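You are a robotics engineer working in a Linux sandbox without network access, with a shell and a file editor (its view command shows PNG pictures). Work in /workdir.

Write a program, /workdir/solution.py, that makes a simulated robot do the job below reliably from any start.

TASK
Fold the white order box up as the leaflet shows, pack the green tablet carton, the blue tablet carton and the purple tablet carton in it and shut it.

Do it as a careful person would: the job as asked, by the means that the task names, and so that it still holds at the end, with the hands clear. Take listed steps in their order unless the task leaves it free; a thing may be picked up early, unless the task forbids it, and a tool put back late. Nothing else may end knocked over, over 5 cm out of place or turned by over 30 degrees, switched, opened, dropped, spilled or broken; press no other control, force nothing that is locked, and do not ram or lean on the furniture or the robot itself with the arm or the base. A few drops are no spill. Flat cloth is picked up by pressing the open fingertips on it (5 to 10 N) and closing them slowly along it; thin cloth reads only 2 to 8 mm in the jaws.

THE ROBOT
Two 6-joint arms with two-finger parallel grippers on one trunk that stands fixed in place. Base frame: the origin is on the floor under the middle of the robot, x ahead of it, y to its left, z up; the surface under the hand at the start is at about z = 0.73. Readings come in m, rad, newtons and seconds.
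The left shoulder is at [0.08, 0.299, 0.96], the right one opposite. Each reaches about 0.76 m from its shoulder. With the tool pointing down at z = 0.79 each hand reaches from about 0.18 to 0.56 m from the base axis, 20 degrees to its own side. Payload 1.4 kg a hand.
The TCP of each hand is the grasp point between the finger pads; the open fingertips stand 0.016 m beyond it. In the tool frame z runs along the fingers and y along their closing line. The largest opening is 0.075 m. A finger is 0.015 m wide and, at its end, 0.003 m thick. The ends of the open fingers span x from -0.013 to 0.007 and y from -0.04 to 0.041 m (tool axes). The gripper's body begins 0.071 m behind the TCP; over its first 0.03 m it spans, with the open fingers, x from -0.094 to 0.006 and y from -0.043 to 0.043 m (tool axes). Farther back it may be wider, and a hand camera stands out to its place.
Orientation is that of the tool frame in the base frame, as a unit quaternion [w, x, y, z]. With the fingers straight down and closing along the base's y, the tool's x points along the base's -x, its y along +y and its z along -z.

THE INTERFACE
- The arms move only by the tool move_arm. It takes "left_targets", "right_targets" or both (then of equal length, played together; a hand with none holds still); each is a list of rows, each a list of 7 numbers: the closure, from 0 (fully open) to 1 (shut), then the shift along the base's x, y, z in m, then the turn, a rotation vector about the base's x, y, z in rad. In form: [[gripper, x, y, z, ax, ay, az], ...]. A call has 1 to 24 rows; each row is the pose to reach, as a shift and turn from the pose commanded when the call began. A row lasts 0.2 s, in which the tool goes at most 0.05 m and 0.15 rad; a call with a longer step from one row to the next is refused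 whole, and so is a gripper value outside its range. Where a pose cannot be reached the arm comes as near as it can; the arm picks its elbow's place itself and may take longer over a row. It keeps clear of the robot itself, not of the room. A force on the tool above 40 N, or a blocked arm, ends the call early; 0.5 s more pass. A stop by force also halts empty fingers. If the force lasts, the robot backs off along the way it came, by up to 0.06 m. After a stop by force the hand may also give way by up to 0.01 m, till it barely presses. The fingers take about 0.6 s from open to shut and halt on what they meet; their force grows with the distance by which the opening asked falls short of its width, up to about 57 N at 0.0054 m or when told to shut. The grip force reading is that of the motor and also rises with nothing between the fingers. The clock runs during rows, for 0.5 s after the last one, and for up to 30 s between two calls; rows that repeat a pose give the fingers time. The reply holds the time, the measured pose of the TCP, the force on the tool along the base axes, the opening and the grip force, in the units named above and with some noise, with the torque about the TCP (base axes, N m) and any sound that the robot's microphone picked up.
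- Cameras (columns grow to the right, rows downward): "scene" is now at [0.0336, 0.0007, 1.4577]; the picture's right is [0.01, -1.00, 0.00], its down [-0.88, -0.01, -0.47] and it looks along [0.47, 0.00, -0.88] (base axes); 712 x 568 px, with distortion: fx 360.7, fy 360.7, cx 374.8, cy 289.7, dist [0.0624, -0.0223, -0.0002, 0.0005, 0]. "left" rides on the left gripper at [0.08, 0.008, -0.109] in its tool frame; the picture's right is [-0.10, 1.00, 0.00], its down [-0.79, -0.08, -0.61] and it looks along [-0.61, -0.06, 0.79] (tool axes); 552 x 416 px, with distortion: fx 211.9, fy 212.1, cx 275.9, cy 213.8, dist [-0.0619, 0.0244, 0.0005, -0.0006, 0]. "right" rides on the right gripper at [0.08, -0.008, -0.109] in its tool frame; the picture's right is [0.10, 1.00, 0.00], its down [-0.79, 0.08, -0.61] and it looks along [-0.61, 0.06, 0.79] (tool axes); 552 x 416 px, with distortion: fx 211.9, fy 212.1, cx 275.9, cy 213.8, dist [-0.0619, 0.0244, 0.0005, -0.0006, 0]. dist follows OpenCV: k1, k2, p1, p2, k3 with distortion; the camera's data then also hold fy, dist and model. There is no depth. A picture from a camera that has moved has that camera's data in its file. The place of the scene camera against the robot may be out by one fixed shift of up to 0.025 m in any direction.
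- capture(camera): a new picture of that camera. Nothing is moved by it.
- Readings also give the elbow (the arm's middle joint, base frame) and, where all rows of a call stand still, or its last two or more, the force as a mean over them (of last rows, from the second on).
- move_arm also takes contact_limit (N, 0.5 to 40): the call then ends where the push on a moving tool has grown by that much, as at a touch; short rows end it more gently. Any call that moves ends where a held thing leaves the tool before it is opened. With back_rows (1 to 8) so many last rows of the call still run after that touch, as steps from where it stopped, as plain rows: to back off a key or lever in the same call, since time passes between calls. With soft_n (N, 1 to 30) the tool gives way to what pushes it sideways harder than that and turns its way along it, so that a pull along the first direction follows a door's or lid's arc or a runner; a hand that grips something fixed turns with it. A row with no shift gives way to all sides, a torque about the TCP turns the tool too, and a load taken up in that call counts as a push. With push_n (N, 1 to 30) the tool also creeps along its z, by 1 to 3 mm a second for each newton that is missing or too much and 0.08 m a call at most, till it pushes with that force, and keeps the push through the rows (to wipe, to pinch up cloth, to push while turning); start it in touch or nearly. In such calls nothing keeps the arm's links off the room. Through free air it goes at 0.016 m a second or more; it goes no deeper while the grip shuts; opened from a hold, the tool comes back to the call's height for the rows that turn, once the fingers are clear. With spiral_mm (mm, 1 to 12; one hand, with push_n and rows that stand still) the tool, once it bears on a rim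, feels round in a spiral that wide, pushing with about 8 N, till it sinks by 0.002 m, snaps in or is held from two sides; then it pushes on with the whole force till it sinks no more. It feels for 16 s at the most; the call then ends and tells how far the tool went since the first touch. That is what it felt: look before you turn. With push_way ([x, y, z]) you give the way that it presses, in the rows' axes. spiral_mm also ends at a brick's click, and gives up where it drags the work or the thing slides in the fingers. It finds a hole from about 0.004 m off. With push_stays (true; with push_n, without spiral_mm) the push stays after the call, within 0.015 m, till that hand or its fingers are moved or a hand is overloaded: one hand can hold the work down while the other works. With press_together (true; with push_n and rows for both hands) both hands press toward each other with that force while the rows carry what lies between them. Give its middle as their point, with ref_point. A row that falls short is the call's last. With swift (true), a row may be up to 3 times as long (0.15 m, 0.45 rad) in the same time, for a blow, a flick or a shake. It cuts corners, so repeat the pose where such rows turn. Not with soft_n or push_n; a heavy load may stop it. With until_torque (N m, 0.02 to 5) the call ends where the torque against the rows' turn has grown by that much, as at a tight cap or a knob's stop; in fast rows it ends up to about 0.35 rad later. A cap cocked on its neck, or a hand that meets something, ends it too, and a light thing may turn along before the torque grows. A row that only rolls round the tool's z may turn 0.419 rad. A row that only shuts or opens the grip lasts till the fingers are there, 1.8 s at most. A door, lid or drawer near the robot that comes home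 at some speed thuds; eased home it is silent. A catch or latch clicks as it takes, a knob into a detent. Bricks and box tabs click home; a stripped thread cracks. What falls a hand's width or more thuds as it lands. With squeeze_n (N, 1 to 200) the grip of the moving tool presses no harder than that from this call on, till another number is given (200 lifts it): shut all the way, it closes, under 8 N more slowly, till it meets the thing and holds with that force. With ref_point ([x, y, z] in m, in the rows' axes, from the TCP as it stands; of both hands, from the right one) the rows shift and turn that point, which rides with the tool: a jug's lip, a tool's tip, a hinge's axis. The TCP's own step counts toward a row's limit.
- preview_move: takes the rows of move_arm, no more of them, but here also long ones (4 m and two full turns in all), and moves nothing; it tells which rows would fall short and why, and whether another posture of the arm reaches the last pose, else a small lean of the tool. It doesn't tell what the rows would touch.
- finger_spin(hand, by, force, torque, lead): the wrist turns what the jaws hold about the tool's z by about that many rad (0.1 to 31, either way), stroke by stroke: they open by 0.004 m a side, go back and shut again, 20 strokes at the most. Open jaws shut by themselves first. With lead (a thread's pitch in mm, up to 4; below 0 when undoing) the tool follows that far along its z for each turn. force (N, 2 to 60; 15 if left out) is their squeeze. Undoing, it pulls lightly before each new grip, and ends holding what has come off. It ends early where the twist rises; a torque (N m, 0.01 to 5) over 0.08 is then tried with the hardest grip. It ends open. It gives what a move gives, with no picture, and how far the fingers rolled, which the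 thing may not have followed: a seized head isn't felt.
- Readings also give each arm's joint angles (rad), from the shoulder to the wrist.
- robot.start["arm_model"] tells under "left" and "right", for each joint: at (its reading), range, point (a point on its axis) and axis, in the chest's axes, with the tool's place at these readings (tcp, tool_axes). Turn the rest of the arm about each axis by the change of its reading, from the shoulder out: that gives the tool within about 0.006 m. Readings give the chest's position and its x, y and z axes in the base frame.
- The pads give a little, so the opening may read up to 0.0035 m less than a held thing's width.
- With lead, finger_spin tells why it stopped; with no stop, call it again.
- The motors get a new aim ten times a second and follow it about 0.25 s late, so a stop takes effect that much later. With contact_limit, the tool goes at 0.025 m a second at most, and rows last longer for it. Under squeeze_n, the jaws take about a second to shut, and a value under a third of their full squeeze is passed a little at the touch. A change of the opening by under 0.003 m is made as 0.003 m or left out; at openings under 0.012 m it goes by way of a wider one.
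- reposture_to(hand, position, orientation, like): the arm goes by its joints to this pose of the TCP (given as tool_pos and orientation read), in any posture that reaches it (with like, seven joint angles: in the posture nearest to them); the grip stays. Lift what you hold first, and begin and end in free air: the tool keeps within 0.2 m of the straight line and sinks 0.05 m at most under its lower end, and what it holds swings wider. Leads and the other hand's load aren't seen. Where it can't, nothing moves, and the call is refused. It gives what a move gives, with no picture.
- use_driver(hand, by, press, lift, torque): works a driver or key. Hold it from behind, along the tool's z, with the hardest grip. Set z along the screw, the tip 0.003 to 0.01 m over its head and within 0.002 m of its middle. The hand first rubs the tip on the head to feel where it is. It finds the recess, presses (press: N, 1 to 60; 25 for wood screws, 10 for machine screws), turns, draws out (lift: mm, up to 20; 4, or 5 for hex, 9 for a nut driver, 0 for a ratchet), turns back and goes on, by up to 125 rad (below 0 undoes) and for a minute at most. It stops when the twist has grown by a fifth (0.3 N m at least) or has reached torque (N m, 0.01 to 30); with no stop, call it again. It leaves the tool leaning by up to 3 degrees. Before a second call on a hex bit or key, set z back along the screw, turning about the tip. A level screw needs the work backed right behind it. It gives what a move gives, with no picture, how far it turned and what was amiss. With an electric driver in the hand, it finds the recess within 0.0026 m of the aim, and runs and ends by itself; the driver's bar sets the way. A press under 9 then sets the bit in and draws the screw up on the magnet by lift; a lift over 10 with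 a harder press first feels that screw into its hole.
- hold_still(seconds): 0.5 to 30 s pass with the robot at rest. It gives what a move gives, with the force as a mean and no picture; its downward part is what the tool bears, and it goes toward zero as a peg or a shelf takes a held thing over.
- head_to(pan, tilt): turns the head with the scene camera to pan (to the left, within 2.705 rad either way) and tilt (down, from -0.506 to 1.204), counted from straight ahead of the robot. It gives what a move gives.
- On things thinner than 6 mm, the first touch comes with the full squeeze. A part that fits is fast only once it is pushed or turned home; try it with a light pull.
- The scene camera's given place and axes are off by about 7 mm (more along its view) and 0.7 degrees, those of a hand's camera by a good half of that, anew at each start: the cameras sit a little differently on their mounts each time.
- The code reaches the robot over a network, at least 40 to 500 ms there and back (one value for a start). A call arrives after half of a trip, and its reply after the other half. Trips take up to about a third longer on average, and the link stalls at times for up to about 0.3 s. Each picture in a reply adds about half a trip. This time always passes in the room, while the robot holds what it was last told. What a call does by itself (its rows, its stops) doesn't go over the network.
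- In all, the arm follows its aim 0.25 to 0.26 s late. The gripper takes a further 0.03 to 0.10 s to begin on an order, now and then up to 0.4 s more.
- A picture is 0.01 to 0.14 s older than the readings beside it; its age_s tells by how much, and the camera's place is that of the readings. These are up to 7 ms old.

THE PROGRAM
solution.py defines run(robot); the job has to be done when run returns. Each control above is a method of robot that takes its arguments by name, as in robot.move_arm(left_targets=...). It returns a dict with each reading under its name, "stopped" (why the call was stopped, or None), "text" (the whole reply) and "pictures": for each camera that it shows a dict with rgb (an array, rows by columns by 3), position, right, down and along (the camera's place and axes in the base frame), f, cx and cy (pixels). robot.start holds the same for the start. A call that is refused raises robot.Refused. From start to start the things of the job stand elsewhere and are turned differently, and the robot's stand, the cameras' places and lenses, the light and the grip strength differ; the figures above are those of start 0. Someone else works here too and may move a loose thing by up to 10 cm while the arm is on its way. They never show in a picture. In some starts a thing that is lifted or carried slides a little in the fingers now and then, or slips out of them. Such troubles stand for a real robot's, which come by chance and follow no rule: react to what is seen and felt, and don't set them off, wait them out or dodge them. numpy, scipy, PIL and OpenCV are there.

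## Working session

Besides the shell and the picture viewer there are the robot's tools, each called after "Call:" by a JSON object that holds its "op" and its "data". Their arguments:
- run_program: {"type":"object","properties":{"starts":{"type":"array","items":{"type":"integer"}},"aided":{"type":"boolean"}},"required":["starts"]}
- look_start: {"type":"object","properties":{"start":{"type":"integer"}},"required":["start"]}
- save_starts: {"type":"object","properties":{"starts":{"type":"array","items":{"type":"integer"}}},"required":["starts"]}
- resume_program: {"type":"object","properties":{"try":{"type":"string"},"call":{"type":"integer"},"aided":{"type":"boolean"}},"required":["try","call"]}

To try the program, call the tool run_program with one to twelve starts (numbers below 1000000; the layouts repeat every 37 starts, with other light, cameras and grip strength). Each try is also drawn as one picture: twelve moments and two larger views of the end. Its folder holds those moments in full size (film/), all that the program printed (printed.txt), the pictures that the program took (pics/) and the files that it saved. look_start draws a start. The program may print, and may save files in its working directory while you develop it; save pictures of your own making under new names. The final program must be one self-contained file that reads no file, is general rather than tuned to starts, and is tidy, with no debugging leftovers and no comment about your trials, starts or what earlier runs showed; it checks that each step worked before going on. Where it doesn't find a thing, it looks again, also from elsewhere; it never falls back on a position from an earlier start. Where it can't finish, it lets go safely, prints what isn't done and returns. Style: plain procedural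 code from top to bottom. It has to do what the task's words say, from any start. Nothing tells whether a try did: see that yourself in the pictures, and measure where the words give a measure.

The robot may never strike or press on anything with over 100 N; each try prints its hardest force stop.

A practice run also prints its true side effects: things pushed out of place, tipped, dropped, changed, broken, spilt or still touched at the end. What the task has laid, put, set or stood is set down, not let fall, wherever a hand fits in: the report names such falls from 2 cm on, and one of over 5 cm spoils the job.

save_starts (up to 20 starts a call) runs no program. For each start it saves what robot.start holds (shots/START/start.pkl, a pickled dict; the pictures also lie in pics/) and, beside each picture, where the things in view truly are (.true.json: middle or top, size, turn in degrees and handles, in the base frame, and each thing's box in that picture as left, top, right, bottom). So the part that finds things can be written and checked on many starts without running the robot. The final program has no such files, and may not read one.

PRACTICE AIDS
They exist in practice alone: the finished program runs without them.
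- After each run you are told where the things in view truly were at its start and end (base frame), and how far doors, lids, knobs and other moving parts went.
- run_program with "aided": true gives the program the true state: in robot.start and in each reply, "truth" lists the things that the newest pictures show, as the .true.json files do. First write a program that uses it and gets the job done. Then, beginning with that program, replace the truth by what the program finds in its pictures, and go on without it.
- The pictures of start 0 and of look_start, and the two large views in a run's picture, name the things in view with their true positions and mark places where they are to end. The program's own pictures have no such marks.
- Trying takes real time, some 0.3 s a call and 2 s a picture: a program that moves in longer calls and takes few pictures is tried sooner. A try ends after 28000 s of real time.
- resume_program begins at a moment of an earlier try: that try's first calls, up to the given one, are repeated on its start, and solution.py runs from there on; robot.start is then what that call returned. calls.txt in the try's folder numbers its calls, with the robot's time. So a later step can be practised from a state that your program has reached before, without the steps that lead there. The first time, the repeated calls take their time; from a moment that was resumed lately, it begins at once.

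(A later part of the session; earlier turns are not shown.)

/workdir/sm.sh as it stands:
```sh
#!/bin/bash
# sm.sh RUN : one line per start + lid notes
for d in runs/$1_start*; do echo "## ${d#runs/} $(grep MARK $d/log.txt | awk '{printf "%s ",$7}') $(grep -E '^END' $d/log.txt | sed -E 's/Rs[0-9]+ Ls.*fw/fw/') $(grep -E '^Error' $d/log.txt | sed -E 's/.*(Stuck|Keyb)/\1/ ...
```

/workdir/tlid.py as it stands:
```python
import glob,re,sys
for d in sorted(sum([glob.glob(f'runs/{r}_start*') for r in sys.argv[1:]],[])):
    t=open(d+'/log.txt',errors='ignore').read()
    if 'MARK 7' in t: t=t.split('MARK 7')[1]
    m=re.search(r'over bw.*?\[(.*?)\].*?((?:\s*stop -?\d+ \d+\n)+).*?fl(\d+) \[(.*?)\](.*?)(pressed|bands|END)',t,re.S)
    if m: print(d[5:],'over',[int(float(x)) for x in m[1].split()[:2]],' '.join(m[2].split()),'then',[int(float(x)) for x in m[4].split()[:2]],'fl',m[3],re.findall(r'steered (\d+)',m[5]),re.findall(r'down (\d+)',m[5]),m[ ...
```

Call:
{"op": "run_program", "data": {"starts": [148,149,150,151,152,153,154,155,156,157,158,159], "aided": true}}

```text
start 148: the program ran to its end; ended at 1354 s after 799 calls; force stops 0; side effects: none; picture: runs/084_start148/film.png
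truly, at the start (base frame, m): white order box middle [0.434, 0.044, 0.731], turned 101.0 degrees; green tablet carton middle [0.507, 0.283, 0.738], turned -150.0 degrees; white order box inside top [0.433, 0.043, 0.733], turned 101.0 degrees; blue tablet carton middle [0.34, 0.274, 0.738], turned 31.0 degrees; purple tablet carton middle [0.34, -0.217, 0.738], turned -18.0 degrees; white order box left lid wing middle [0.304, -0.08, 0.731], turned to 0.0 degrees (shut 90.0, open 0.0); white order box left back ear middle [0.38, -0.076, 0.731], turned to 0.0 degrees (shut 90.0, open 0.0); white order box lid middle [0.288, 0.015, 0.731], turned to -0.0 degrees (shut 90.0, open 0.0); white order box back wall middle [0.359, 0.029, 0.731], turned to -0.0 degrees (shut 90.0, open 0.0); white order box lid flap middle [0.222, 0.002, 0.731], turned to 0.0 degrees (shut 90.0, open 0.0); white order box left side middle [0.455, -0.061, 0.731], turned to 0.0 degrees (shut 90.0, open 0.0); white order box right lid wing middle [0.267, 0.11, 0.731], turned to 0.0 degrees (shut 90.0, open 0.0); white order box right back ear middle [0.339, 0.134, 0.731], turned to 0.0 degrees (shut 90.0, open 0.0); white order box left front ear middle [0.532, -0.046, 0.731], turned to -0.0 degrees (shut 90.0, open 0.0); white order box front wall middle [0.51, 0.059, 0.731], turned to -0.0 degrees (shut 90.0, open 0.0); white order box right side middle [0.414, 0.149, 0.731], turned to 0.0 degrees (shut 90.0, open 0.0)
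truly, at the end (base frame, m): white order box middle [0.368, 0.047, 0.731], turned 2.0 degrees; green tablet carton middle [0.364, 0.055, 0.741], turned 93.0 degrees; white order box inside top [0.368, 0.048, 0.733], turned 2.0 degrees; blue tablet carton middle [0.417, 0.051, 0.741], turned -86.0 degrees; purple tablet carton middle [0.315, 0.052, 0.741], turned -87.0 degrees; grooved post middle [0.393, -0.486, 0.794], turned -90.0 degrees; grooved post middle [0.393, -0.43, 0.794], turned -90.0 degrees; grooved post middle [0.393, -0.374, 0.794], turned -90.0 degrees; peg board middle [0.393, -0.43, 0.744], turned -90.0 degrees
truly, parts that move: white order box left lid wing turns from 90 (shut) to 0 (open) degrees: 0 at the start, 0 to 170.7 on the way, 89.6 at the end; white order box left back ear turns from 90 (shut) to 0 (open) degrees: 0 at the start, -34.5 to 170.7 on the way, 90.4 at the end; white order box lid turns from 90 (shut) to 0 (open) degrees: -0 at the start, -10.4 to 95.1 on the way, 95.1 at the end; white order box back wall turns from 90 (shut) to 0 (open) degrees: -0 at the start, -1.2 to 90.7 on the way, 87.1 at the end; white order box lid flap turns from 90 (shut) to 0 (open) degrees: 0 at the start, 0 to 108.3 on the way, 82.8 at the end; white order box left side turns from 90 (shut) to 0 (open) degrees: 0 at the start, 0 to 147.9 on the way, 89.7 at the end; white order box right lid wing turns from 90 (shut) to 0 (open) degrees: 0 at the start, 0 to 171.8 on the way, 96.4 at the end; white order box right back ear turns from 90 (shut) to 0 (open) degrees: 0 at the start, -28.8 to 172 on the way, 88.1 at the end

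start 149: the program ran to its end; ended at 2100 s after 1473 calls; force stops 3, the hardest at 40 N; side effects: order box is still touched; picture: runs/084_start149/film.png
truly, at the start (base frame, m): white order box middle [0.291, 0.069, 0.731], turned -67.0 degrees; green tablet carton middle [0.32, 0.284, 0.738], turned 88.0 degrees; white order box inside top [0.292, 0.069, 0.733], turned -67.0 degrees; blue tablet carton middle [0.512, 0.281, 0.738], turned -146.0 degrees; purple tablet carton middle [0.287, -0.189, 0.738], turned 126.0 degrees; white order box right front ear middle [0.259, -0.06, 0.731], turned to -0.0 degrees (shut 90.0, open 0.0); white order box front wall middle [0.219, 0.039, 0.731], turned to -0.0 degrees (shut 90.0, open 0.0); white order box right side middle [0.332, -0.03, 0.731], turned to 0.0 degrees (shut 90.0, open 0.0); white order box wall top middle [0.197, 0.03, 0.731], turned to -0.0 degrees (shut 90.0, open 0.0); white order box inner wall middle [0.176, 0.021, 0.731], turned to -0.0 degrees (shut 90.0, open 0.0); white order box right back ear middle [0.402, -0.001, 0.731], turned to 0.0 degrees (shut 90.0, open 0.0); white order box back wall middle [0.362, 0.098, 0.731], turned to -0.0 degrees (shut 90.0, open 0.0); white order box left front ear middle [0.177, 0.137, 0.731], turned to -0.0 degrees (shut 90.0, open 0.0); white order box left side middle [0.25, 0.168, 0.731], turned to 0.0 degrees (shut 90.0, open 0.0); white order box right lid wing middle [0.468, 0.037, 0.731], turned to 0.0 degrees (shut 90.0, open 0.0); white order box left back ear middle [0.32, 0.197, 0.731], turned to 0.0 degrees (shut 90.0, open 0.0)
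truly, at the end (base frame, m): white order box middle [0.384, 0.097, 0.731], turned 172.0 degrees; green tablet carton middle [0.255, -0.333, 0.738], turned 89.0 degrees; white order box inside top [0.384, 0.095, 0.733], turned 172.0 degrees; blue tablet carton middle [0.512, 0.281, 0.738], turned -146.0 degrees; purple tablet carton middle [0.207, -0.61, 0.738], turned 89.0 degrees; white order box inner wall middle [0.394, 0.168, 0.78], turned to 70.1 degrees (shut 90.0, open 0.0); white order box wall top middle [0.396, 0.182, 0.764], turned to 24.8 degrees (shut 90.0, open 0.0); white order box front wall middle [0.394, 0.167, 0.746], turned to 45.7 degrees (shut 90.0, open 0.0); white order box back wall middle [0.373, 0.02, 0.732], turned to 0.3 degrees (shut 90.0, open 0.0); white order box right back ear middle [0.313, 0.052, 0.753], turned to 87.0 degrees (shut 90.0, open 0.0); white order box right front ear middle [0.33, 0.158, 0.753], turned to 89.7 degrees (shut 90.0, open 0.0); white order box left front ear middle [0.453, 0.142, 0.753], turned to 87.2 degrees (shut 90.0, open 0.0); white order box left back ear middle [0.44, 0.032, 0.753], turned to 82.5 degrees (shut 90.0, open 0.0); white order box right side middle [0.297, 0.109, 0.752], turned to 87.0 degrees (shut 90.0, open 0.0); white order box left side middle [0.47, 0.084, 0.752], turned to 87.3 degrees (shut 90.0, open 0.0); white order box lid middle [0.363, -0.051, 0.732], turned to -0.4 degrees (shut 90.0, open 0.0)
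truly, parts that move: white order box right front ear turns from 90 (shut) to 0 (open) degrees: -0 at the start, -27.9 to 172 on the way, 89.7 at the end; white order box front wall turns from 90 (shut) to 0 (open) degrees: -0 at the start, -0.3 to 79.8 on the way, 45.7 at the end; white order box right side turns from 90 (shut) to 0 (open) degrees: 0 at the start, 0 to 146 on the way, 87 at the end; white order box wall top turns from 90 (shut) to 0 (open) degrees: -0 at the start, -4.4 to 103.6 on the way, 24.8 at the end; white order box inner wall turns from 90 (shut) to 0 (open) degrees: -0 at the start, -0.2 to 120.9 on the way, 70.1 at the end; white order box right back ear turns from 90 (shut) to 0 (open) degrees: 0 at the start, -27.9 to 172 on the way, 87 at the end; white order box back wall turns from 90 (shut) to 0 (open) degrees: -0 at the start, -0.5 to 8.2 on the way, 0.3 at the end; white order box left front ear turns from 90 (shut) to 0 (open) degrees: -0 at the start, -27.9 to 172 on the way, 87.2 at the end

start 150: the program ran to its end; ended at 1339 s after 784 calls; force stops 0; side effects: none; picture: runs/084_start150/film.png
truly, at the start (base frame, m): white order box middle [0.411, 0.079, 0.731], turned -93.0 degrees; green tablet carton middle [0.405, 0.28, 0.738], turned -38.0 degrees; white order box inside top [0.413, 0.079, 0.733], turned -93.0 degrees; blue tablet carton middle [0.623, 0.24, 0.738], turned 139.0 degrees; purple tablet carton middle [0.365, -0.146, 0.738], turned 128.0 degrees; white order box left front ear middle [0.339, 0.19, 0.731], turned to -0.0 degrees (shut 90.0, open 0.0); white order box right front ear middle [0.326, -0.023, 0.731], turned to -0.0 degrees (shut 90.0, open 0.0); white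 order box left side middle [0.418, 0.186, 0.731], turned to 0.0 degrees (shut 90.0, open 0.0); white order box inner wall middle [0.287, 0.086, 0.731], turned to -0.0 degrees (shut 90.0, open 0.0); white order box wall top middle [0.31, 0.085, 0.731], turned to -0.0 degrees (shut 90.0, open 0.0); white order box front wall middle [0.334, 0.083, 0.731], turned to -0.0 degrees (shut 90.0, open 0.0); white order box right side middle [0.405, -0.028, 0.731], turned to 0.0 degrees (shut 90.0, open 0.0); white order box left back ear middle [0.494, 0.181, 0.731], turned to 0.0 degrees (shut 90.0, open 0.0); white order box back wall middle [0.489, 0.074, 0.731], turned to -0.0 degrees (shut 90.0, open 0.0); white order box right back ear middle [0.482, -0.032, 0.731], turned to 0.0 degrees (shut 90.0, open 0.0); white order box left lid wing middle [0.568, 0.167, 0.731], turned to 0.0 degrees (shut 90.0, open 0.0)
truly, at the end (base frame, m): white order box middle [0.368, 0.154, 0.731], turned 7.0 degrees; green tablet carton middle [0.365, 0.158, 0.741], turned -85.0 degrees; white order box inside top [0.368, 0.156, 0.733], turned 7.0 degrees; blue tablet carton middle [0.408, 0.16, 0.741], turned -84.0 degrees; purple tablet carton middle [0.316, 0.156, 0.741], turned -83.0 degrees; grooved post middle [0.493, -0.486, 0.794], turned -90.0 degrees; grooved post middle [0.493, -0.43, 0.794], turned -90.0 degrees; grooved post middle [0.493, -0.374, 0.794], turned -90.0 degrees; white order box left back ear middle [0.299, 0.199, 0.752], turned to 89.3 degrees (shut 90.0, open 0.0)
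truly, parts that move: white order box left front ear turns from 90 (shut) to 0 (open) degrees: -0 at the start, -27.9 to 171.9 on the way, 89.5 at the end; white order box right front ear turns from 90 (shut) to 0 (open) degrees: -0 at the start, -28.2 to 172 on the way, 89.5 at the end; white order box left side turns from 90 (shut) to 0 (open) degrees: 0 at the start, 0 to 146.1 on the way, 89.9 at the end; white order box inner wall turns from 90 (shut) to 0 (open) degrees: -0 at the start, -2 to 109.9 on the way, 87.1 at the end; white order box wall top turns from 90 (shut) to 0 (open) degrees: -0 at the start, -0 to 101.6 on the way, 92.2 at the end; white order box front wall turns from 90 (shut) to 0 (open) degrees: -0 at the start, -0.3 to 90.7 on the way, 89.3 at the end; white order box right side turns from 90 (shut) to 0 (open) degrees: 0 at the start, 0 to 146.6 on the way, 90.1 at the end; white order box left back ear turns from 90 (shut) to 0 (open) degrees: 0 at the start, -27.9 to 167.6 on the way, 89.3 at the end

start 151: the program ran to its end; ended at 1220 s after 742 calls; force stops 0; side effects: none; picture: runs/084_start151/film.png
truly, at the start (base frame, m): white order box middle [0.362, 0.041, 0.731], turned -92.0 degrees; green tablet carton middle [0.297, 0.239, 0.738], turned -75.0 degrees; white order box inside top [0.364, 0.041, 0.733], turned -92.0 degrees; blue tablet carton middle [0.568, 0.216, 0.738], turned -68.0 degrees; purple tablet carton middle [0.476, -0.179, 0.738], turned -165.0 degrees; white order box right side middle [0.359, -0.066, 0.731], turned to 0.0 degrees (shut 90.0, open 0.0); white order box right front ear middle [0.28, -0.063, 0.731], turned to -0.0 degrees (shut 90.0, open 0.0);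 white order box right back ear middle [0.435, -0.068, 0.731], turned to 0.0 degrees (shut 90.0, open 0.0); white order box front wall middle [0.285, 0.044, 0.731], turned to -0.0 degrees (shut 90.0, open 0.0); white order box left front ear middle [0.287, 0.151, 0.731], turned to -0.0 degrees (shut 90.0, open 0.0); white order box wall top middle [0.261, 0.045, 0.731], turned to -0.0 degrees (shut 90.0, open 0.0); white order box inner wall middle [0.238, 0.045, 0.731], turned to -0.0 degrees (shut 90.0, open 0.0); white order box left side middle [0.366, 0.148, 0.731], turned to 0.0 degrees (shut 90.0, open 0.0); white order box back wall middle [0.44, 0.038, 0.731], turned to -0.0 degrees (shut 90.0, open 0.0); white order box right lid wing middle [0.51, -0.061, 0.731], turned to 0.0 degrees (shut 90.0, open 0.0); white order box left back ear middle [0.443, 0.145, 0.731], turned to 0.0 degrees (shut 90.0, open 0.0)
truly, at the end (base frame, m): white order box middle [0.395, 0.113, 0.731], turned 11.0 degrees; green tablet carton middle [0.402, 0.12, 0.741], turned 99.0 degrees; white order box inside top [0.395, 0.115, 0.733], turned 11.0 degrees; blue tablet carton middle [0.446, 0.127, 0.741], turned 99.0 degrees; purple tablet carton middle [0.355, 0.113, 0.741], turned -79.0 degrees; grooved post middle [0.443, -0.48, 0.794], turned -90.0 degrees; grooved post middle [0.443, -0.536, 0.794], turned -90.0 degrees; grooved post middle [0.443, -0.424, 0.794], turned -90.0 degrees; peg board middle [0.443, -0.48, 0.744], turned -90.0 degrees
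truly, parts that move: white order box right side turns from 90 (shut) to 0 (open) degrees: 0 at the start, 0 to 141.5 on the way, 89.8 at the end; white order box right front ear turns from 90 (shut) to 0 (open) degrees: -0 at the start, -15.8 to 167.7 on the way, 89.5 at the end; white order box right back ear turns from 90 (shut) to 0 (open) degrees: 0 at the start, -15.8 to 172 on the way, 89 at the end; white order box front wall turns from 90 (shut) to 0 (open) degrees: -0 at the start, -0.2 to 90.2 on the way, 89.4 at the end; white order box left front ear turns from 90 (shut) to 0 (open) degrees: -0 at the start, -27.9 to 172 on the way, 89.5 at the end; white order box wall top turns from 90 (shut) to 0 (open) degrees: -0 at the start, -0 to 101 on the way, 83.6 at the end; white order box inner wall turns from 90 (shut) to 0 (open) degrees: -0 at the start, -3.8 to 110.9 on the way, 96.7 at the end; white order box left side turns from 90 (shut) to 0 (open) degrees: 0 at the start, 0 to 146.4 on the way, 89.8 at the end

start 152: the program ran to its end; ended at 956 s after 572 calls; force stops 0; side effects: none; picture: runs/084_start152/film.png
truly, at the start (base frame, m): white order box middle [0.359, 0.01, 0.731], turned -93.0 degrees; green tablet carton middle [0.303, 0.261, 0.738], turned -142.0 degrees; white order box inside top [0.361, 0.01, 0.733], turned -93.0 degrees; blue tablet carton middle [0.516, 0.186, 0.738], turned -15.0 degrees; purple tablet carton middle [0.472, -0.189, 0.738], turned 132.0 degrees; white order box right side middle [0.354, -0.097, 0.731], turned to 0.0 degrees (shut 90.0, open 0.0); white order box right front ear middle [0.275, -0.093, 0.731], turned to -0.0 degrees (shut 90.0, open 0.0); white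 order box left side middle [0.364, 0.117, 0.731], turned to 0.0 degrees (shut 90.0, open 0.0); white order box left front ear middle [0.286, 0.121, 0.731], turned to -0.0 degrees (shut 90.0, open 0.0); white order box front wall middle [0.282, 0.014, 0.731], turned to -0.0 degrees (shut 90.0, open 0.0); white order box wall top middle [0.258, 0.015, 0.731], turned to -0.0 degrees (shut 90.0, open 0.0); white order box left back ear middle [0.441, 0.113, 0.731], turned to 0.0 degrees (shut 90.0, open 0.0); white order box right back ear middle [0.43, -0.1, 0.731], turned to 0.0 degrees (shut 90.0, open 0.0); white order box inner wall middle [0.234, 0.016, 0.731], turned to 0.0 degrees (shut 90.0, open 0.0); white order box back wall middle [0.436, 0.006, 0.731], turned to -0.0 degrees (shut 90.0, open 0.0); white order box left lid wing middle [0.515, 0.099, 0.731], turned to 0.0 degrees (shut 90.0, open 0.0)
truly, at the end (base frame, m): white order box middle [0.3, -0.009, 0.731], turned -44.0 degrees; green tablet carton middle [0.239, 0.258, 0.75], turned -64.0 degrees; white order box inside top [0.301, -0.008, 0.733], turned -44.0 degrees; blue tablet carton middle [0.596, 0.32, 0.738], turned 10.0 degrees; purple tablet carton middle [0.473, -0.194, 0.738], turned 134.0 degrees; grooved post middle [0.393, -0.486, 0.794], turned -90.0 degrees; grooved post middle [0.393, -0.43, 0.794], turned -90.0 degrees; grooved post middle [0.393, -0.374, 0.794], turned -90.0 degrees; peg board middle [0.393, -0.43, 0.744], turned -90.0 degrees
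truly, parts that move: white order box right side turns from 90 (shut) to 0 (open) degrees: 0 at the start, 0 to 143.4 on the way, 91.8 at the end; white order box right front ear turns from 90 (shut) to 0 (open) degrees: -0 at the start, -21.2 to 172 on the way, 89.5 at the end; white order box left side turns from 90 (shut) to 0 (open) degrees: 0 at the start, 0 to 146 on the way, 88.5 at the end; white order box left front ear turns from 90 (shut) to 0 (open) degrees: -0 at the start, -28 to 172 on the way, 89.5 at the end; white order box front wall turns from 90 (shut) to 0 (open) degrees: -0 at the start, -0.3 to 89.9 on the way, 89.4 at the end; white order box wall top turns from 90 (shut) to 0 (open) degrees: -0 at the start, -0 to 102.3 on the way, 80.6 at the end; white order box left back ear turns from 90 (shut) to 0 (open) degrees: 0 at the start, -27.9 to 172 on the way, 87.4 at the end; white order box right back ear turns from 90 (shut) to 0 (open) degrees: 0 at the start, -21.1 to 172 on the way, 87.7 at the end

start 153: the program ran to its end; ended at 1211 s after 756 calls; force stops 0; side effects: none; picture: runs/084_start153/film.png
truly, at the start (base frame, m): white order box middle [0.354, 0.06, 0.731], turned -82.0 degrees; green tablet carton middle [0.279, 0.286, 0.738], turned 71.0 degrees; white order box inside top [0.356, 0.06, 0.733], turned -82.0 degrees; blue tablet carton middle [0.449, 0.258, 0.738], turned 170.0 degrees; purple tablet carton middle [0.396, -0.168, 0.738], turned 154.0 degrees; white order box right front ear middle [0.292, -0.057, 0.731], turned to -0.0 degrees (shut 90.0, open 0.0); white order box wall top middle [0.254, 0.045, 0.731], turned to -0.0 degrees (shut 90.0, open 0.0); white order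 box front wall middle [0.278, 0.049, 0.731], turned to -0.0 degrees (shut 90.0, open 0.0); white order box inner wall middle [0.231, 0.042, 0.731], turned to 0.0 degrees (shut 90.0, open 0.0); white order box right side middle [0.37, -0.046, 0.731], turned to 0.0 degrees (shut 90.0, open 0.0); white order box left side middle [0.339, 0.166, 0.731], turned to 0.0 degrees (shut 90.0, open 0.0); white order box left front ear middle [0.261, 0.154, 0.731], turned to -0.0 degrees (shut 90.0, open 0.0); white order box right back ear middle [0.446, -0.035, 0.731], turned to 0.0 degrees (shut 90.0, open 0.0); white order box left back ear middle [0.415, 0.177, 0.731], turned to 0.0 degrees (shut 90.0, open 0.0); white order box back wall middle [0.431, 0.071, 0.731], turned to -0.0 degrees (shut 90.0, open 0.0); white order box left lid wing middle [0.491, 0.177, 0.731], turned to 0.0 degrees (shut 90.0, open 0.0)
truly, at the end (base frame, m): white order box middle [0.358, 0.087, 0.731], turned 6.0 degrees; green tablet carton middle [0.361, 0.099, 0.741], turned 98.0 degrees; white order box inside top [0.357, 0.089, 0.733], turned 6.0 degrees; blue tablet carton middle [0.411, 0.1, 0.741], turned -85.0 degrees; purple tablet carton middle [0.313, 0.089, 0.741], turned 97.0 degrees; grooved post middle [0.343, -0.486, 0.794], turned -90.0 degrees; grooved post middle [0.343, -0.43, 0.794], turned -90.0 degrees; grooved post middle [0.343, -0.374, 0.794], turned -90.0 degrees; peg board middle [0.343, -0.43, 0.744], turned -90.0 degrees; battery middle [0.453, -0.485, 0.755], turned -90.0 degrees; battery middle [0.453, -0.423, 0.755], turned -90.0 degrees
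truly, parts that move: white order box right front ear turns from 90 (shut) to 0 (open) degrees: -0 at the start, -20.5 to 171.6 on the way, 89.5 at the end; white order box wall top turns from 90 (shut) to 0 (open) degrees: -0 at the start, -0 to 101.2 on the way, 89 at the end; white order box front wall turns from 90 (shut) to 0 (open) degrees: -0 at the start, -0.1 to 90.6 on the way, 89.3 at the end; white order box inner wall turns from 90 (shut) to 0 (open) degrees: 0 at the start, -2.7 to 111 on the way, 91.3 at the end; white order box right side turns from 90 (shut) to 0 (open) degrees: 0 at the start, 0 to 143.2 on the way, 89.8 at the end; white order box left side turns from 90 (shut) to 0 (open) degrees: 0 at the start, 0 to 141.2 on the way, 90.2 at the end; white order box left front ear turns from 90 (shut) to 0 (open) degrees: -0 at the start, -12.8 to 172 on the way, 89.5 at the end; white order box right back ear turns from 90 (shut) to 0 (open) degrees: 0 at the start, -20.5 to 170.7 on the way, 94.4 at the end

start 154: the program ran to its end; ended at 1358 s after 764 calls; force stops 0; side effects: none; picture: runs/084_start154/film.png
truly, at the start (base frame, m): white order box middle [0.363, 0.019, 0.731], turned -96.0 degrees; green tablet carton middle [0.338, 0.226, 0.738], turned 70.0 degrees; white order box inside top [0.364, 0.019, 0.733], turned -96.0 degrees; blue tablet carton middle [0.451, 0.222, 0.738], turned -106.0 degrees; purple tablet carton middle [0.403, -0.184, 0.738], turned 39.0 degrees; white order box right side middle [0.352, -0.088, 0.731], turned to 0.0 degrees (shut 90.0, open 0.0); white order box right front ear middle [0.274, -0.08, 0.731], turned to -0.0 degrees (shut 90.0, open 0.0); white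 order box right back ear middle [0.429, -0.095, 0.731], turned to 0.0 degrees (shut 90.0, open 0.0); white order box front wall middle [0.286, 0.026, 0.731], turned to -0.0 degrees (shut 90.0, open 0.0); white order box wall top middle [0.262, 0.029, 0.731], turned to -0.0 degrees (shut 90.0, open 0.0); white order box inner wall middle [0.239, 0.031, 0.731], turned to 0.0 degrees (shut 90.0, open 0.0); white order box left side middle [0.373, 0.125, 0.731], turned to 0.0 degrees (shut 90.0, open 0.0); white order box back wall middle [0.44, 0.011, 0.731], turned to -0.0 degrees (shut 90.0, open 0.0); white order box left front ear middle [0.295, 0.133, 0.731], turned to -0.0 degrees (shut 90.0, open 0.0); white order box left back ear middle [0.449, 0.118, 0.731], turned to 0.0 degrees (shut 90.0, open 0.0); white order box right lid wing middle [0.504, -0.092, 0.731], turned to 0.0 degrees (shut 90.0, open 0.0)
truly, at the end (base frame, m): white order box middle [0.356, 0.033, 0.731], turned 0.0 degrees; green tablet carton middle [0.357, 0.038, 0.741], turned 90.0 degrees; white order box inside top [0.356, 0.034, 0.733], turned 0.0 degrees; blue tablet carton middle [0.405, 0.036, 0.741], turned 92.0 degrees; purple tablet carton middle [0.306, 0.033, 0.741], turned -90.0 degrees; grooved post middle [0.393, -0.486, 0.794], turned -90.0 degrees; grooved post middle [0.393, -0.43, 0.794], turned -90.0 degrees; grooved post middle [0.393, -0.374, 0.794], turned -90.0 degrees; peg board middle [0.393, -0.43, 0.744], turned -90.0 degrees; battery middle [0.503, -0.485, 0.755], turned -90.0 degrees; battery middle [0.503, -0.423, 0.755], turned -90.0 degrees
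truly, parts that move: white order box right side turns from 90 (shut) to 0 (open) degrees: 0 at the start, 0 to 144.5 on the way, 89.7 at the end; white order box right front ear turns from 90 (shut) to 0 (open) degrees: -0 at the start, -24 to 172 on the way, 89.5 at the end; white order box right back ear turns from 90 (shut) to 0 (open) degrees: 0 at the start, -24 to 172 on the way, 90.2 at the end; white order box front wall turns from 90 (shut) to 0 (open) degrees: -0 at the start, -0.4 to 90.5 on the way, 89.4 at the end; white order box wall top turns from 90 (shut) to 0 (open) degrees: -0 at the start, -0 to 98.5 on the way, 91.9 at the end; white order box inner wall turns from 90 (shut) to 0 (open) degrees: 0 at the start, -3.1 to 109.8 on the way, 88.7 at the end; white order box left side turns from 90 (shut) to 0 (open) degrees: 0 at the start, 0 to 143.5 on the way, 89.8 at the end; white order box back wall turns from 90 (shut) to 0 (open) degrees: -0 at the start, -0.4 to 90.7 on the way, 87.9 at the end

start 155: the program ran to its end; ended at 1538 s after 777 calls; force stops 0; side effects: none; picture: runs/084_start155/film.png
truly, at the start (base frame, m): white order box middle [0.4, -0.059, 0.731], turned -88.0 degrees; green tablet carton middle [0.267, 0.171, 0.738], turned 113.0 degrees; white order box inside top [0.401, -0.059, 0.733], turned -88.0 degrees; blue tablet carton middle [0.428, 0.13, 0.738], turned 142.0 degrees; purple tablet carton middle [0.371, -0.259, 0.738], turned 173.0 degrees; white order box right front ear middle [0.324, -0.168, 0.731], turned to -0.0 degrees (shut 90.0, open 0.0); white order box right side middle [0.403, -0.166, 0.731], turned to -0.0 degrees (shut 90.0, open 0.0); white order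 box left front ear middle [0.318, 0.045, 0.732], turned to -0.0 degrees (shut 90.0, open 0.0); white order box left side middle [0.396, 0.048, 0.731], turned to -0.0 degrees (shut 90.0, open 0.0); white order box front wall middle [0.323, -0.061, 0.731], turned to -0.0 degrees (shut 90.0, open 0.0); white order box wall top middle [0.299, -0.062, 0.731], turned to -0.0 degrees (shut 90.0, open 0.0); white order box right back ear middle [0.48, -0.163, 0.731], turned to 0.0 degrees (shut 90.0, open 0.0); white order box inner wall middle [0.275, -0.063, 0.731], turned to -0.0 degrees (shut 90.0, open 0.0); white order box back wall middle [0.477, -0.056, 0.731], turned to -0.0 degrees (shut 90.0, open 0.0); white order box left back ear middle [0.473, 0.05, 0.731], turned to 0.0 degrees (shut 90.0, open 0.0); white order box right lid wing middle [0.554, -0.151, 0.731], turned to 0.0 degrees (shut 90.0, open 0.0)
truly, at the end (base frame, m): white order box middle [0.393, -0.035, 0.731], turned -174.0 degrees; green tablet carton middle [0.396, -0.046, 0.741], turned 95.0 degrees; white order box inside top [0.394, -0.037, 0.733], turned -174.0 degrees; blue tablet carton middle [0.345, -0.045, 0.741], turned -84.0 degrees; purple tablet carton middle [0.443, -0.034, 0.741], turned 95.0 degrees; grooved post middle [0.393, -0.53, 0.794], turned -90.0 degrees; grooved post middle [0.393, -0.474, 0.794], turned -90.0 degrees; grooved post middle [0.393, -0.586, 0.794], turned -90.0 degrees; peg board middle [0.393, -0.53, 0.744], turned -90.0 degrees; battery middle [0.503, -0.523, 0.755], turned -90.0 degrees; battery middle [0.503, -0.585, 0.755], turned -90.0 degrees
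truly, parts that move: white order box right front ear turns from 90 (shut) to 0 (open) degrees: -0 at the start, -25.7 to 166 on the way, 89.5 at the end; white order box right side turns from 90 (shut) to 0 (open) degrees: -0 at the start, -0 to 145.1 on the way, 90.4 at the end; white order box left front ear turns from 90 (shut) to 0 (open) degrees: -0 at the start, -22.5 to 172 on the way, 89.5 at the end; white order box left side turns from 90 (shut) to 0 (open) degrees: -0 at the start, -0 to 143.9 on the way, 89.7 at the end; white order box front wall turns from 90 (shut) to 0 (open) degrees: -0 at the start, -0.6 to 90.8 on the way, 89.3 at the end; white order box wall top turns from 90 (shut) to 0 (open) degrees: -0 at the start, -0 to 98.6 on the way, 88 at the end; white order box right back ear turns from 90 (shut) to 0 (open) degrees: 0 at the start, -25.7 to 172 on the way, 90 at the end; white order box inner wall turns from 90 (shut) to 0 (open) degrees: -0 at the start, -2.3 to 110.2 on the way, 92.4 at the end

start 156: the program ran to its end; ended at 1123 s after 707 calls; force stops 1, the hardest at 52 N; side effects: none; picture: runs/084_start156/film.png
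truly, at the start (base frame, m): white order box middle [0.263, -0.102, 0.731], turned -150.0 degrees; green tablet carton middle [0.366, 0.074, 0.738], turned -82.0 degrees; white order box inside top [0.263, -0.103, 0.733], turned -150.0 degrees; blue tablet carton middle [0.518, -0.12, 0.738], turned -55.0 degrees; white order box left front ear middle [0.316, 0.02, 0.731], turned to -0.0 degrees (shut 90.0, open 0.0); white order box wall top middle [0.213, -0.014, 0.731], turned to -0.0 degrees (shut 90.0, open 0.0); white order box front wall middle [0.224, -0.034, 0.731], turned to -0.0 degrees (shut 90.0, open 0.0); white order box inner wall middle [0.201, 0.007, 0.731], turned to -0.0 degrees (shut 90.0, open 0.0); white order box left side middle [0.356, -0.049, 0.731], turned to 0.0 degrees (shut 90.0, open 0.0); white order box left back ear middle [0.393, -0.115, 0.731], turned to 0.0 degrees (shut 90.0, open 0.0); white order box back wall middle [0.301, -0.169, 0.731], turned to -0.0 degrees (shut 90.0, open 0.0); white order box right lid wing middle [0.254, -0.281, 0.731], turned to 0.0 degrees (shut 90.0, open 0.0); white order box right side middle [0.169, -0.155, 0.731], turned to 0.0 degrees (shut 90.0, open 0.0); white order box right back ear middle [0.208, -0.221, 0.731], turned to 0.0 degrees (shut 90.0, open 0.0); white order box lid middle [0.336, -0.231, 0.731], turned to -0.0 degrees (shut 90.0, open 0.0); white order box lid flap middle [0.37, -0.29, 0.731], turned to 0.0 degrees (shut 90.0, open 0.0)
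truly, at the end (base frame, m): white order box middle [0.32, -0.56, 0.731], turned 16.0 degrees; green tablet carton middle [0.319, -0.556, 0.741], turned -74.0 degrees; white order box inside top [0.319, -0.559, 0.733], turned 16.0 degrees; blue tablet carton middle [0.361, -0.551, 0.741], turned 107.0 degrees; purple tablet carton middle [0.257, -0.576, 0.741], turned -74.0 degrees; white order box left front ear middle [0.275, -0.628, 0.753], turned to 89.8 degrees (shut 90.0, open 0.0); white order box left side middle [0.236, -0.584, 0.752], turned to 88.3 degrees (shut 90.0, open 0.0); white order box wall top middle [0.334, -0.612, 0.773], turned to 80.5 degrees (shut 90.0, open 0.0); white order box inner wall middle [0.333, -0.608, 0.753], turned to 98.4 degrees (shut 90.0, open 0.0); white order box front wall middle [0.335, -0.615, 0.752], turned to 89.4 degrees (shut 90.0, open 0.0); white order box left back ear middle [0.244, -0.526, 0.753], turned to 89.0 degrees (shut 90.0, open 0.0); white order box right front ear middle [0.393, -0.595, 0.752], turned to 89.5 degrees (shut 90.0, open 0.0); white order box back wall middle [0.298, -0.486, 0.732], turned to 0.4 degrees (shut 90.0, open 0.0); white order box right back ear middle [0.365, -0.491, 0.752], turned to 87.6 degrees (shut 90.0, open 0.0); white order box right side middle [0.403, -0.537, 0.752], turned to 90.8 degrees (shut 90.0, open 0.0); white order box left lid wing middle [0.201, -0.437, 0.746], turned to 98.1 degrees (shut 90.0, open 0.0)
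truly, parts that move: white order box left front ear turns from 90 (shut) to 0 (open) degrees: -0 at the start, -10 to 172 on the way, 89.8 at the end; white order box wall top turns from 90 (shut) to 0 (open) degrees: -0 at the start, -0 to 99.7 on the way, 80.5 at the end; white order box front wall turns from 90 (shut) to 0 (open) degrees: -0 at the start, -0.2 to 90.8 on the way, 89.4 at the end; white order box inner wall turns from 90 (shut) to 0 (open) degrees: -0 at the start, -2.9 to 111.1 on the way, 98.4 at the end; white order box left side turns from 90 (shut) to 0 (open) degrees: 0 at the start, 0 to 140 on the way, 88.3 at the end; white order box left back ear turns from 90 (shut) to 0 (open) degrees: 0 at the start, -10 to 172 on the way, 89 at the end; white order box back wall turns from 90 (shut) to 0 (open) degrees: -0 at the start, -0.7 to 1 on the way, 0.4 at the end; white order box right lid wing turns from 90 (shut) to 0 (open) degrees: 0 at the start, 0 to 164.7 on the way, 93.2 at the end

start 157: the program ran to its end; ended at 1140 s after 723 calls; force stops 0; side effects: none; picture: runs/084_start157/film.png
truly, at the start (base frame, m): white order box middle [0.435, -0.032, 0.731], turned -105.0 degrees; green tablet carton middle [0.646, 0.105, 0.738], turned 33.0 degrees; white order box inside top [0.437, -0.033, 0.733], turned -105.0 degrees; blue tablet carton middle [0.543, 0.142, 0.738], turned 168.0 degrees; purple tablet carton middle [0.471, -0.395, 0.738], turned -82.0 degrees; white order box right front ear middle [0.331, -0.115, 0.731], turned to -0.0 degrees (shut 90.0, open 0.0); white order box right side middle [0.407, -0.136, 0.731], turned to 0.0 degrees (shut 90.0, open 0.0); white order box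 right back ear middle [0.481, -0.155, 0.731], turned to 0.0 degrees (shut 90.0, open 0.0); white order box front wall middle [0.361, -0.012, 0.731], turned to -0.0 degrees (shut 90.0, open 0.0); white order box wall top middle [0.338, -0.006, 0.731], turned to -0.0 degrees (shut 90.0, open 0.0); white order box inner wall middle [0.315, 0.001, 0.731], turned to -0.0 degrees (shut 90.0, open 0.0); white order box right lid wing middle [0.556, -0.165, 0.731], turned to 0.0 degrees (shut 90.0, open 0.0); white order box back wall middle [0.51, -0.052, 0.731], turned to -0.0 degrees (shut 90.0, open 0.0); white order box lid middle [0.579, -0.071, 0.731], turned to -0.0 degrees (shut 90.0, open 0.0); white order box left front ear middle [0.387, 0.092, 0.731], turned to -0.0 degrees (shut 90.0, open 0.0); white order box left side middle [0.464, 0.071, 0.731], turned to 0.0 degrees (shut 90.0, open 0.0)
truly, at the end (base frame, m): white order box middle [0.375, -0.06, 0.731], turned 170.0 degrees; green tablet carton middle [0.373, -0.068, 0.741], turned -98.0 degrees; white order box inside top [0.374, -0.061, 0.733], turned 170.0 degrees; blue tablet carton middle [0.321, -0.054, 0.741], turned 80.0 degrees; purple tablet carton middle [0.423, -0.076, 0.741], turned 80.0 degrees; grooved post middle [0.493, -0.524, 0.794], turned -90.0 degrees; grooved post middle [0.493, -0.58, 0.794], turned -90.0 degrees; grooved post middle [0.493, -0.636, 0.794], turned -90.0 degrees
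truly, parts that move: white order box right front ear turns from 90 (shut) to 0 (open) degrees: -0 at the start, -22.4 to 162 on the way, 89.5 at the end; white order box right side turns from 90 (shut) to 0 (open) degrees: 0 at the start, 0 to 143.9 on the way, 89.7 at the end; white order box right back ear turns from 90 (shut) to 0 (open) degrees: 0 at the start, -22.4 to 172 on the way, 90.3 at the end; white order box front wall turns from 90 (shut) to 0 (open) degrees: -0 at the start, -0.3 to 90.1 on the way, 89.4 at the end; white order box wall top turns from 90 (shut) to 0 (open) degrees: -0 at the start, -0 to 100.4 on the way, 85.8 at the end; white order box inner wall turns from 90 (shut) to 0 (open) degrees: -0 at the start, -1.8 to 111.9 on the way, 94.7 at the end; white order box right lid wing turns from 90 (shut) to 0 (open) degrees: 0 at the start, 0 to 164.7 on the way, 89.4 at the end; white order box back wall turns from 90 (shut) to 0 (open) degrees: -0 at the start, -0.4 to 90.6 on the way, 87.1 at the end

start 158: the program ran to its end; ended at 1254 s after 797 calls; force stops 0; side effects: none; picture: runs/084_start158/film.png
truly, at the start (base frame, m): white order box middle [0.471, -0.092, 0.731], turned 96.0 degrees; green tablet carton middle [0.333, 0.162, 0.738], turned -123.0 degrees; white order box inside top [0.469, -0.092, 0.733], turned 96.0 degrees; blue tablet carton middle [0.219, 0.185, 0.738], turned 126.0 degrees; purple tablet carton middle [0.344, -0.271, 0.738], turned -149.0 degrees; white order box left lid wing middle [0.331, -0.205, 0.731], turned to 0.0 degrees (shut 90.0, open 0.0); white order box left back ear middle [0.407, -0.206, 0.731], turned to 0.0 degrees (shut 90.0, open 0.0);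 white order box lid middle [0.323, -0.108, 0.731], turned to -0.0 degrees (shut 90.0, open 0.0); white order box back wall middle [0.394, -0.1, 0.731], turned to -0.0 degrees (shut 90.0, open 0.0); white order box lid flap middle [0.256, -0.116, 0.731], turned to 0.0 degrees (shut 90.0, open 0.0); white order box left side middle [0.483, -0.198, 0.731], turned to 0.0 degrees (shut 90.0, open 0.0); white order box right lid wing middle [0.309, -0.012, 0.731], turned to 0.0 degrees (shut 90.0, open 0.0); white order box right back ear middle [0.383, 0.006, 0.731], turned to 0.0 degrees (shut 90.0, open 0.0); white order box right side middle [0.459, 0.015, 0.731], turned to 0.0 degrees (shut 90.0, open 0.0); white order box left front ear middle [0.561, -0.189, 0.731], turned to -0.0 degrees (shut 90.0, open 0.0); grooved post middle [0.343, -0.474, 0.794], turned -90.0 degrees
truly, at the end (base frame, m): white order box middle [0.369, -0.083, 0.731], turned 176.0 degrees; green tablet carton middle [0.368, -0.092, 0.741], turned 87.0 degrees; white order box inside top [0.369, -0.085, 0.733], turned 176.0 degrees; blue tablet carton middle [0.421, -0.084, 0.741], turned 86.0 degrees; purple tablet carton middle [0.318, -0.08, 0.741], turned 87.0 degrees; grooved post middle [0.343, -0.53, 0.794], turned -90.0 degrees; grooved post middle [0.343, -0.474, 0.794], turned -90.0 degrees; grooved post middle [0.343, -0.586, 0.794], turned -90.0 degrees; peg board middle [0.343, -0.53, 0.744], turned -90.0 degrees; battery middle [0.453, -0.523, 0.755], turned -90.0 degrees; battery middle [0.453, -0.585, 0.755], turned -90.0 degrees
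truly, parts that move: white order box left lid wing turns from 90 (shut) to 0 (open) degrees: 0 at the start, 0 to 171.8 on the way, 95.6 at the end; white order box left back ear turns from 90 (shut) to 0 (open) degrees: 0 at the start, -27.9 to 172 on the way, 94.6 at the end; white order box lid turns from 90 (shut) to 0 (open) degrees: -0 at the start, -3.4 to 94.1 on the way, 94.1 at the end; white order box back wall turns from 90 (shut) to 0 (open) degrees: -0 at the start, -0.3 to 90.8 on the way, 87 at the end; white order box lid flap turns from 90 (shut) to 0 (open) degrees: 0 at the start, 0 to 117.7 on the way, 84.4 at the end; white order box left side turns from 90 (shut) to 0 (open) degrees: 0 at the start, 0 to 146 on the way, 89.8 at the end; white order box right lid wing turns from 90 (shut) to 0 (open) degrees: 0 at the start, -0.1 to 168.9 on the way, 89.9 at the end; white order box right back ear turns from 90 (shut) to 0 (open) degrees: 0 at the start, -25.2 to 160 on the way, 94.5 at the end

start 159: the program ran to its end; ended at 1257 s after 762 calls; force stops 0; side effects: none; picture: runs/084_start159/film.png
truly, at the start (base frame, m): white order box middle [0.559, 0.17, 0.731], turned 148.0 degrees; green tablet carton middle [0.385, 0.27, 0.738], turned -175.0 degrees; white order box inside top [0.558, 0.169, 0.733], turned 148.0 degrees; blue tablet carton middle [0.329, 0.001, 0.738], turned -98.0 degrees; purple tablet carton middle [0.377, -0.199, 0.738], turned -51.0 degrees; white order box right side middle [0.468, 0.228, 0.731], turned to 0.0 degrees (shut 90.0, open 0.0); white order box right back ear middle [0.427, 0.163, 0.731], turned to 0.0 degrees (shut 90.0, open 0.0); white order box right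 front ear middle [0.511, 0.294, 0.731], turned to -0.0 degrees (shut 90.0, open 0.0); white order box lid flap middle [0.442, -0.013, 0.731], turned to 0.0 degrees (shut 90.0, open 0.0); white order box right lid wing middle [0.395, 0.094, 0.731], turned to 0.0 degrees (shut 90.0, open 0.0); white order box back wall middle [0.517, 0.105, 0.731], turned to -0.0 degrees (shut 90.0, open 0.0); white order box lid middle [0.478, 0.044, 0.731], turned to -0.0 degrees (shut 90.0, open 0.0); white order box front wall middle [0.6, 0.235, 0.731], turned to -0.0 degrees (shut 90.0, open 0.0); white order box wall top middle [0.613, 0.255, 0.731], turned to -0.0 degrees (shut 90.0, open 0.0); white order box inner wall middle [0.625, 0.275, 0.731], turned to 0.0 degrees (shut 90.0, open 0.0); white order box left lid wing middle [0.559, -0.01, 0.731], turned to 0.0 degrees (shut 90.0, open 0.0)
truly, at the end (base frame, m): white order box middle [0.382, 0.066, 0.731], turned 0.0 degrees; green tablet carton middle [0.383, 0.073, 0.741], turned 90.0 degrees; white order box inside top [0.382, 0.067, 0.733], turned 0.0 degrees; blue tablet carton middle [0.331, 0.076, 0.741], turned 91.0 degrees; purple tablet carton middle [0.434, 0.07, 0.741], turned 88.0 degrees; grooved post middle [0.443, -0.486, 0.794], turned -90.0 degrees; grooved post middle [0.443, -0.43, 0.794], turned -90.0 degrees; grooved post middle [0.443, -0.374, 0.794], turned -90.0 degrees; peg board middle [0.443, -0.43, 0.744], turned -90.0 degrees
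truly, parts that move: white order box right side turns from 90 (shut) to 0 (open) degrees: 0 at the start, 0 to 148.1 on the way, 89.8 at the end; white order box right back ear turns from 90 (shut) to 0 (open) degrees: 0 at the start, -27.9 to 172 on the way, 95 at the end; white order box right front ear turns from 90 (shut) to 0 (open) degrees: -0 at the start, -28 to 172 on the way, 89.5 at the end; white order box lid flap turns from 90 (shut) to 0 (open) degrees: 0 at the start, 0 to 122.2 on the way, 85.6 at the end; white order box right lid wing turns from 90 (shut) to 0 (open) degrees: 0 at the start, 0 to 163.1 on the way, 90.7 at the end; white order box back wall turns from 90 (shut) to 0 (open) degrees: -0 at the start, -0.5 to 90.8 on the way, 86.9 at the end; white order box lid turns from 90 (shut) to 0 (open) degrees: -0 at the start, -3.4 to 93.1 on the way, 93.1 at the end; white order box front wall turns from 90 (shut) to 0 (open) degrees: -0 at the start, -0.3 to 90.6 on the way, 89.3 at the end
```

```bash
cd /workdir; ./sm.sh 084 2>&1 | cut -c1-200; python3 tlid.py 084 | tr -d "'" | sed 's/_start/_/g; s/pressed/P/g; s/over //g; s/then //g; s/, /,/g' | tr '\n' ';'
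```

```text
## 084_start148 50 201 414 624 702 808 1046 1221 1354  END 1353.7 fw89 wt89 iw92 bw87 lid95 Rw96 Lw90 fl83 
## 084_start149 51 194 376 544 654  END 2100.2 fw46 wt25 iw70 KeyboardInterrupt('time')
## 084_start150 50 182 369 544 655 759 998 1177 1339  END 1338.7 fw89 wt92 iw87 bw87 lid95 Rw96 Lw90 fl84 
## 084_start151 48 145 316 457 576 704 912 1078 1220  END 1219.8 fw89 wt84 iw97 bw87 lid96 Rw94 Lw90 fl82 
## 084_start152 48 74 248 388 485 598 827  END 956.4 fw89 wt81 iw98 Rw99 Lw100 fl59 Stuck("the green carton can't be seen")
## 084_start153 48 183 366 503 596 707 873 1057 1211  END 1211.2 fw89 wt89 iw91 bw87 lid95 Rw95 Lw90 fl83 
## 084_start154 52 152 390 574 710 832 1060 1215 1358  END 1358.0 fw89 wt92 iw89 bw88 lid96 Rw91 Lw91 fl82 
## 084_start155 55 282 500 660 840 969 1202 1366 1537  END 1537.4 fw89 wt88 iw92 bw87 lid94 Rw90 Lw92 fl84 
## 084_start156 44 146 361 485 600 690 873  END 1122.5 fw89 wt80 iw98 Rw93 Lw98 fl62 Stuck("the purple carton couldn't be moved")
## 084_start157 47 47 231 381 494 598 784 1005 1140  END 1139.5 fw89 wt86 iw95 bw87 lid96 Rw89 Lw90 fl82 
## 084_start158 44 139 295 451 519 623 866 1123 1254  END 1253.9 fw89 wt90 iw90 bw87 lid94 Rw90 Lw96 fl84 
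## 084_start159 49 182 384 557 685 769 974 1140 1257  END 1257.1 fw89 wt87 iw93 bw87 lid93 Rw91 Lw90 fl86 
084_148 [-2,-8] stop 0 44 [-1,-8] fl 58 [6] [41] P;084_150 [-7,0] stop 1 41 [-7,1] fl 72 [2] [43] P;084_151 [4,1] stop 0 41 [4,1] fl 58 [1] [42] P;084_153 [-16,7] stop 1 40 [-16,7] fl 60 [4] [42] P;084_154 [9,-1] stop -1 41 [9,-2] fl 59 [2] [41] P;084_155 [-10,-5] stop 1 42 [-10,-5] fl 62 [2] [42] P;084_157 [-8,-2] stop 2 38 [-8,-2] fl 60 [5] [42] P;084_158 [2,-2] stop 0 41 [2,-2] fl 66 [2] [42] P;084_159 [6,-5] stop -4 42 [6,-5] fl 68 [1] [42] P;
```

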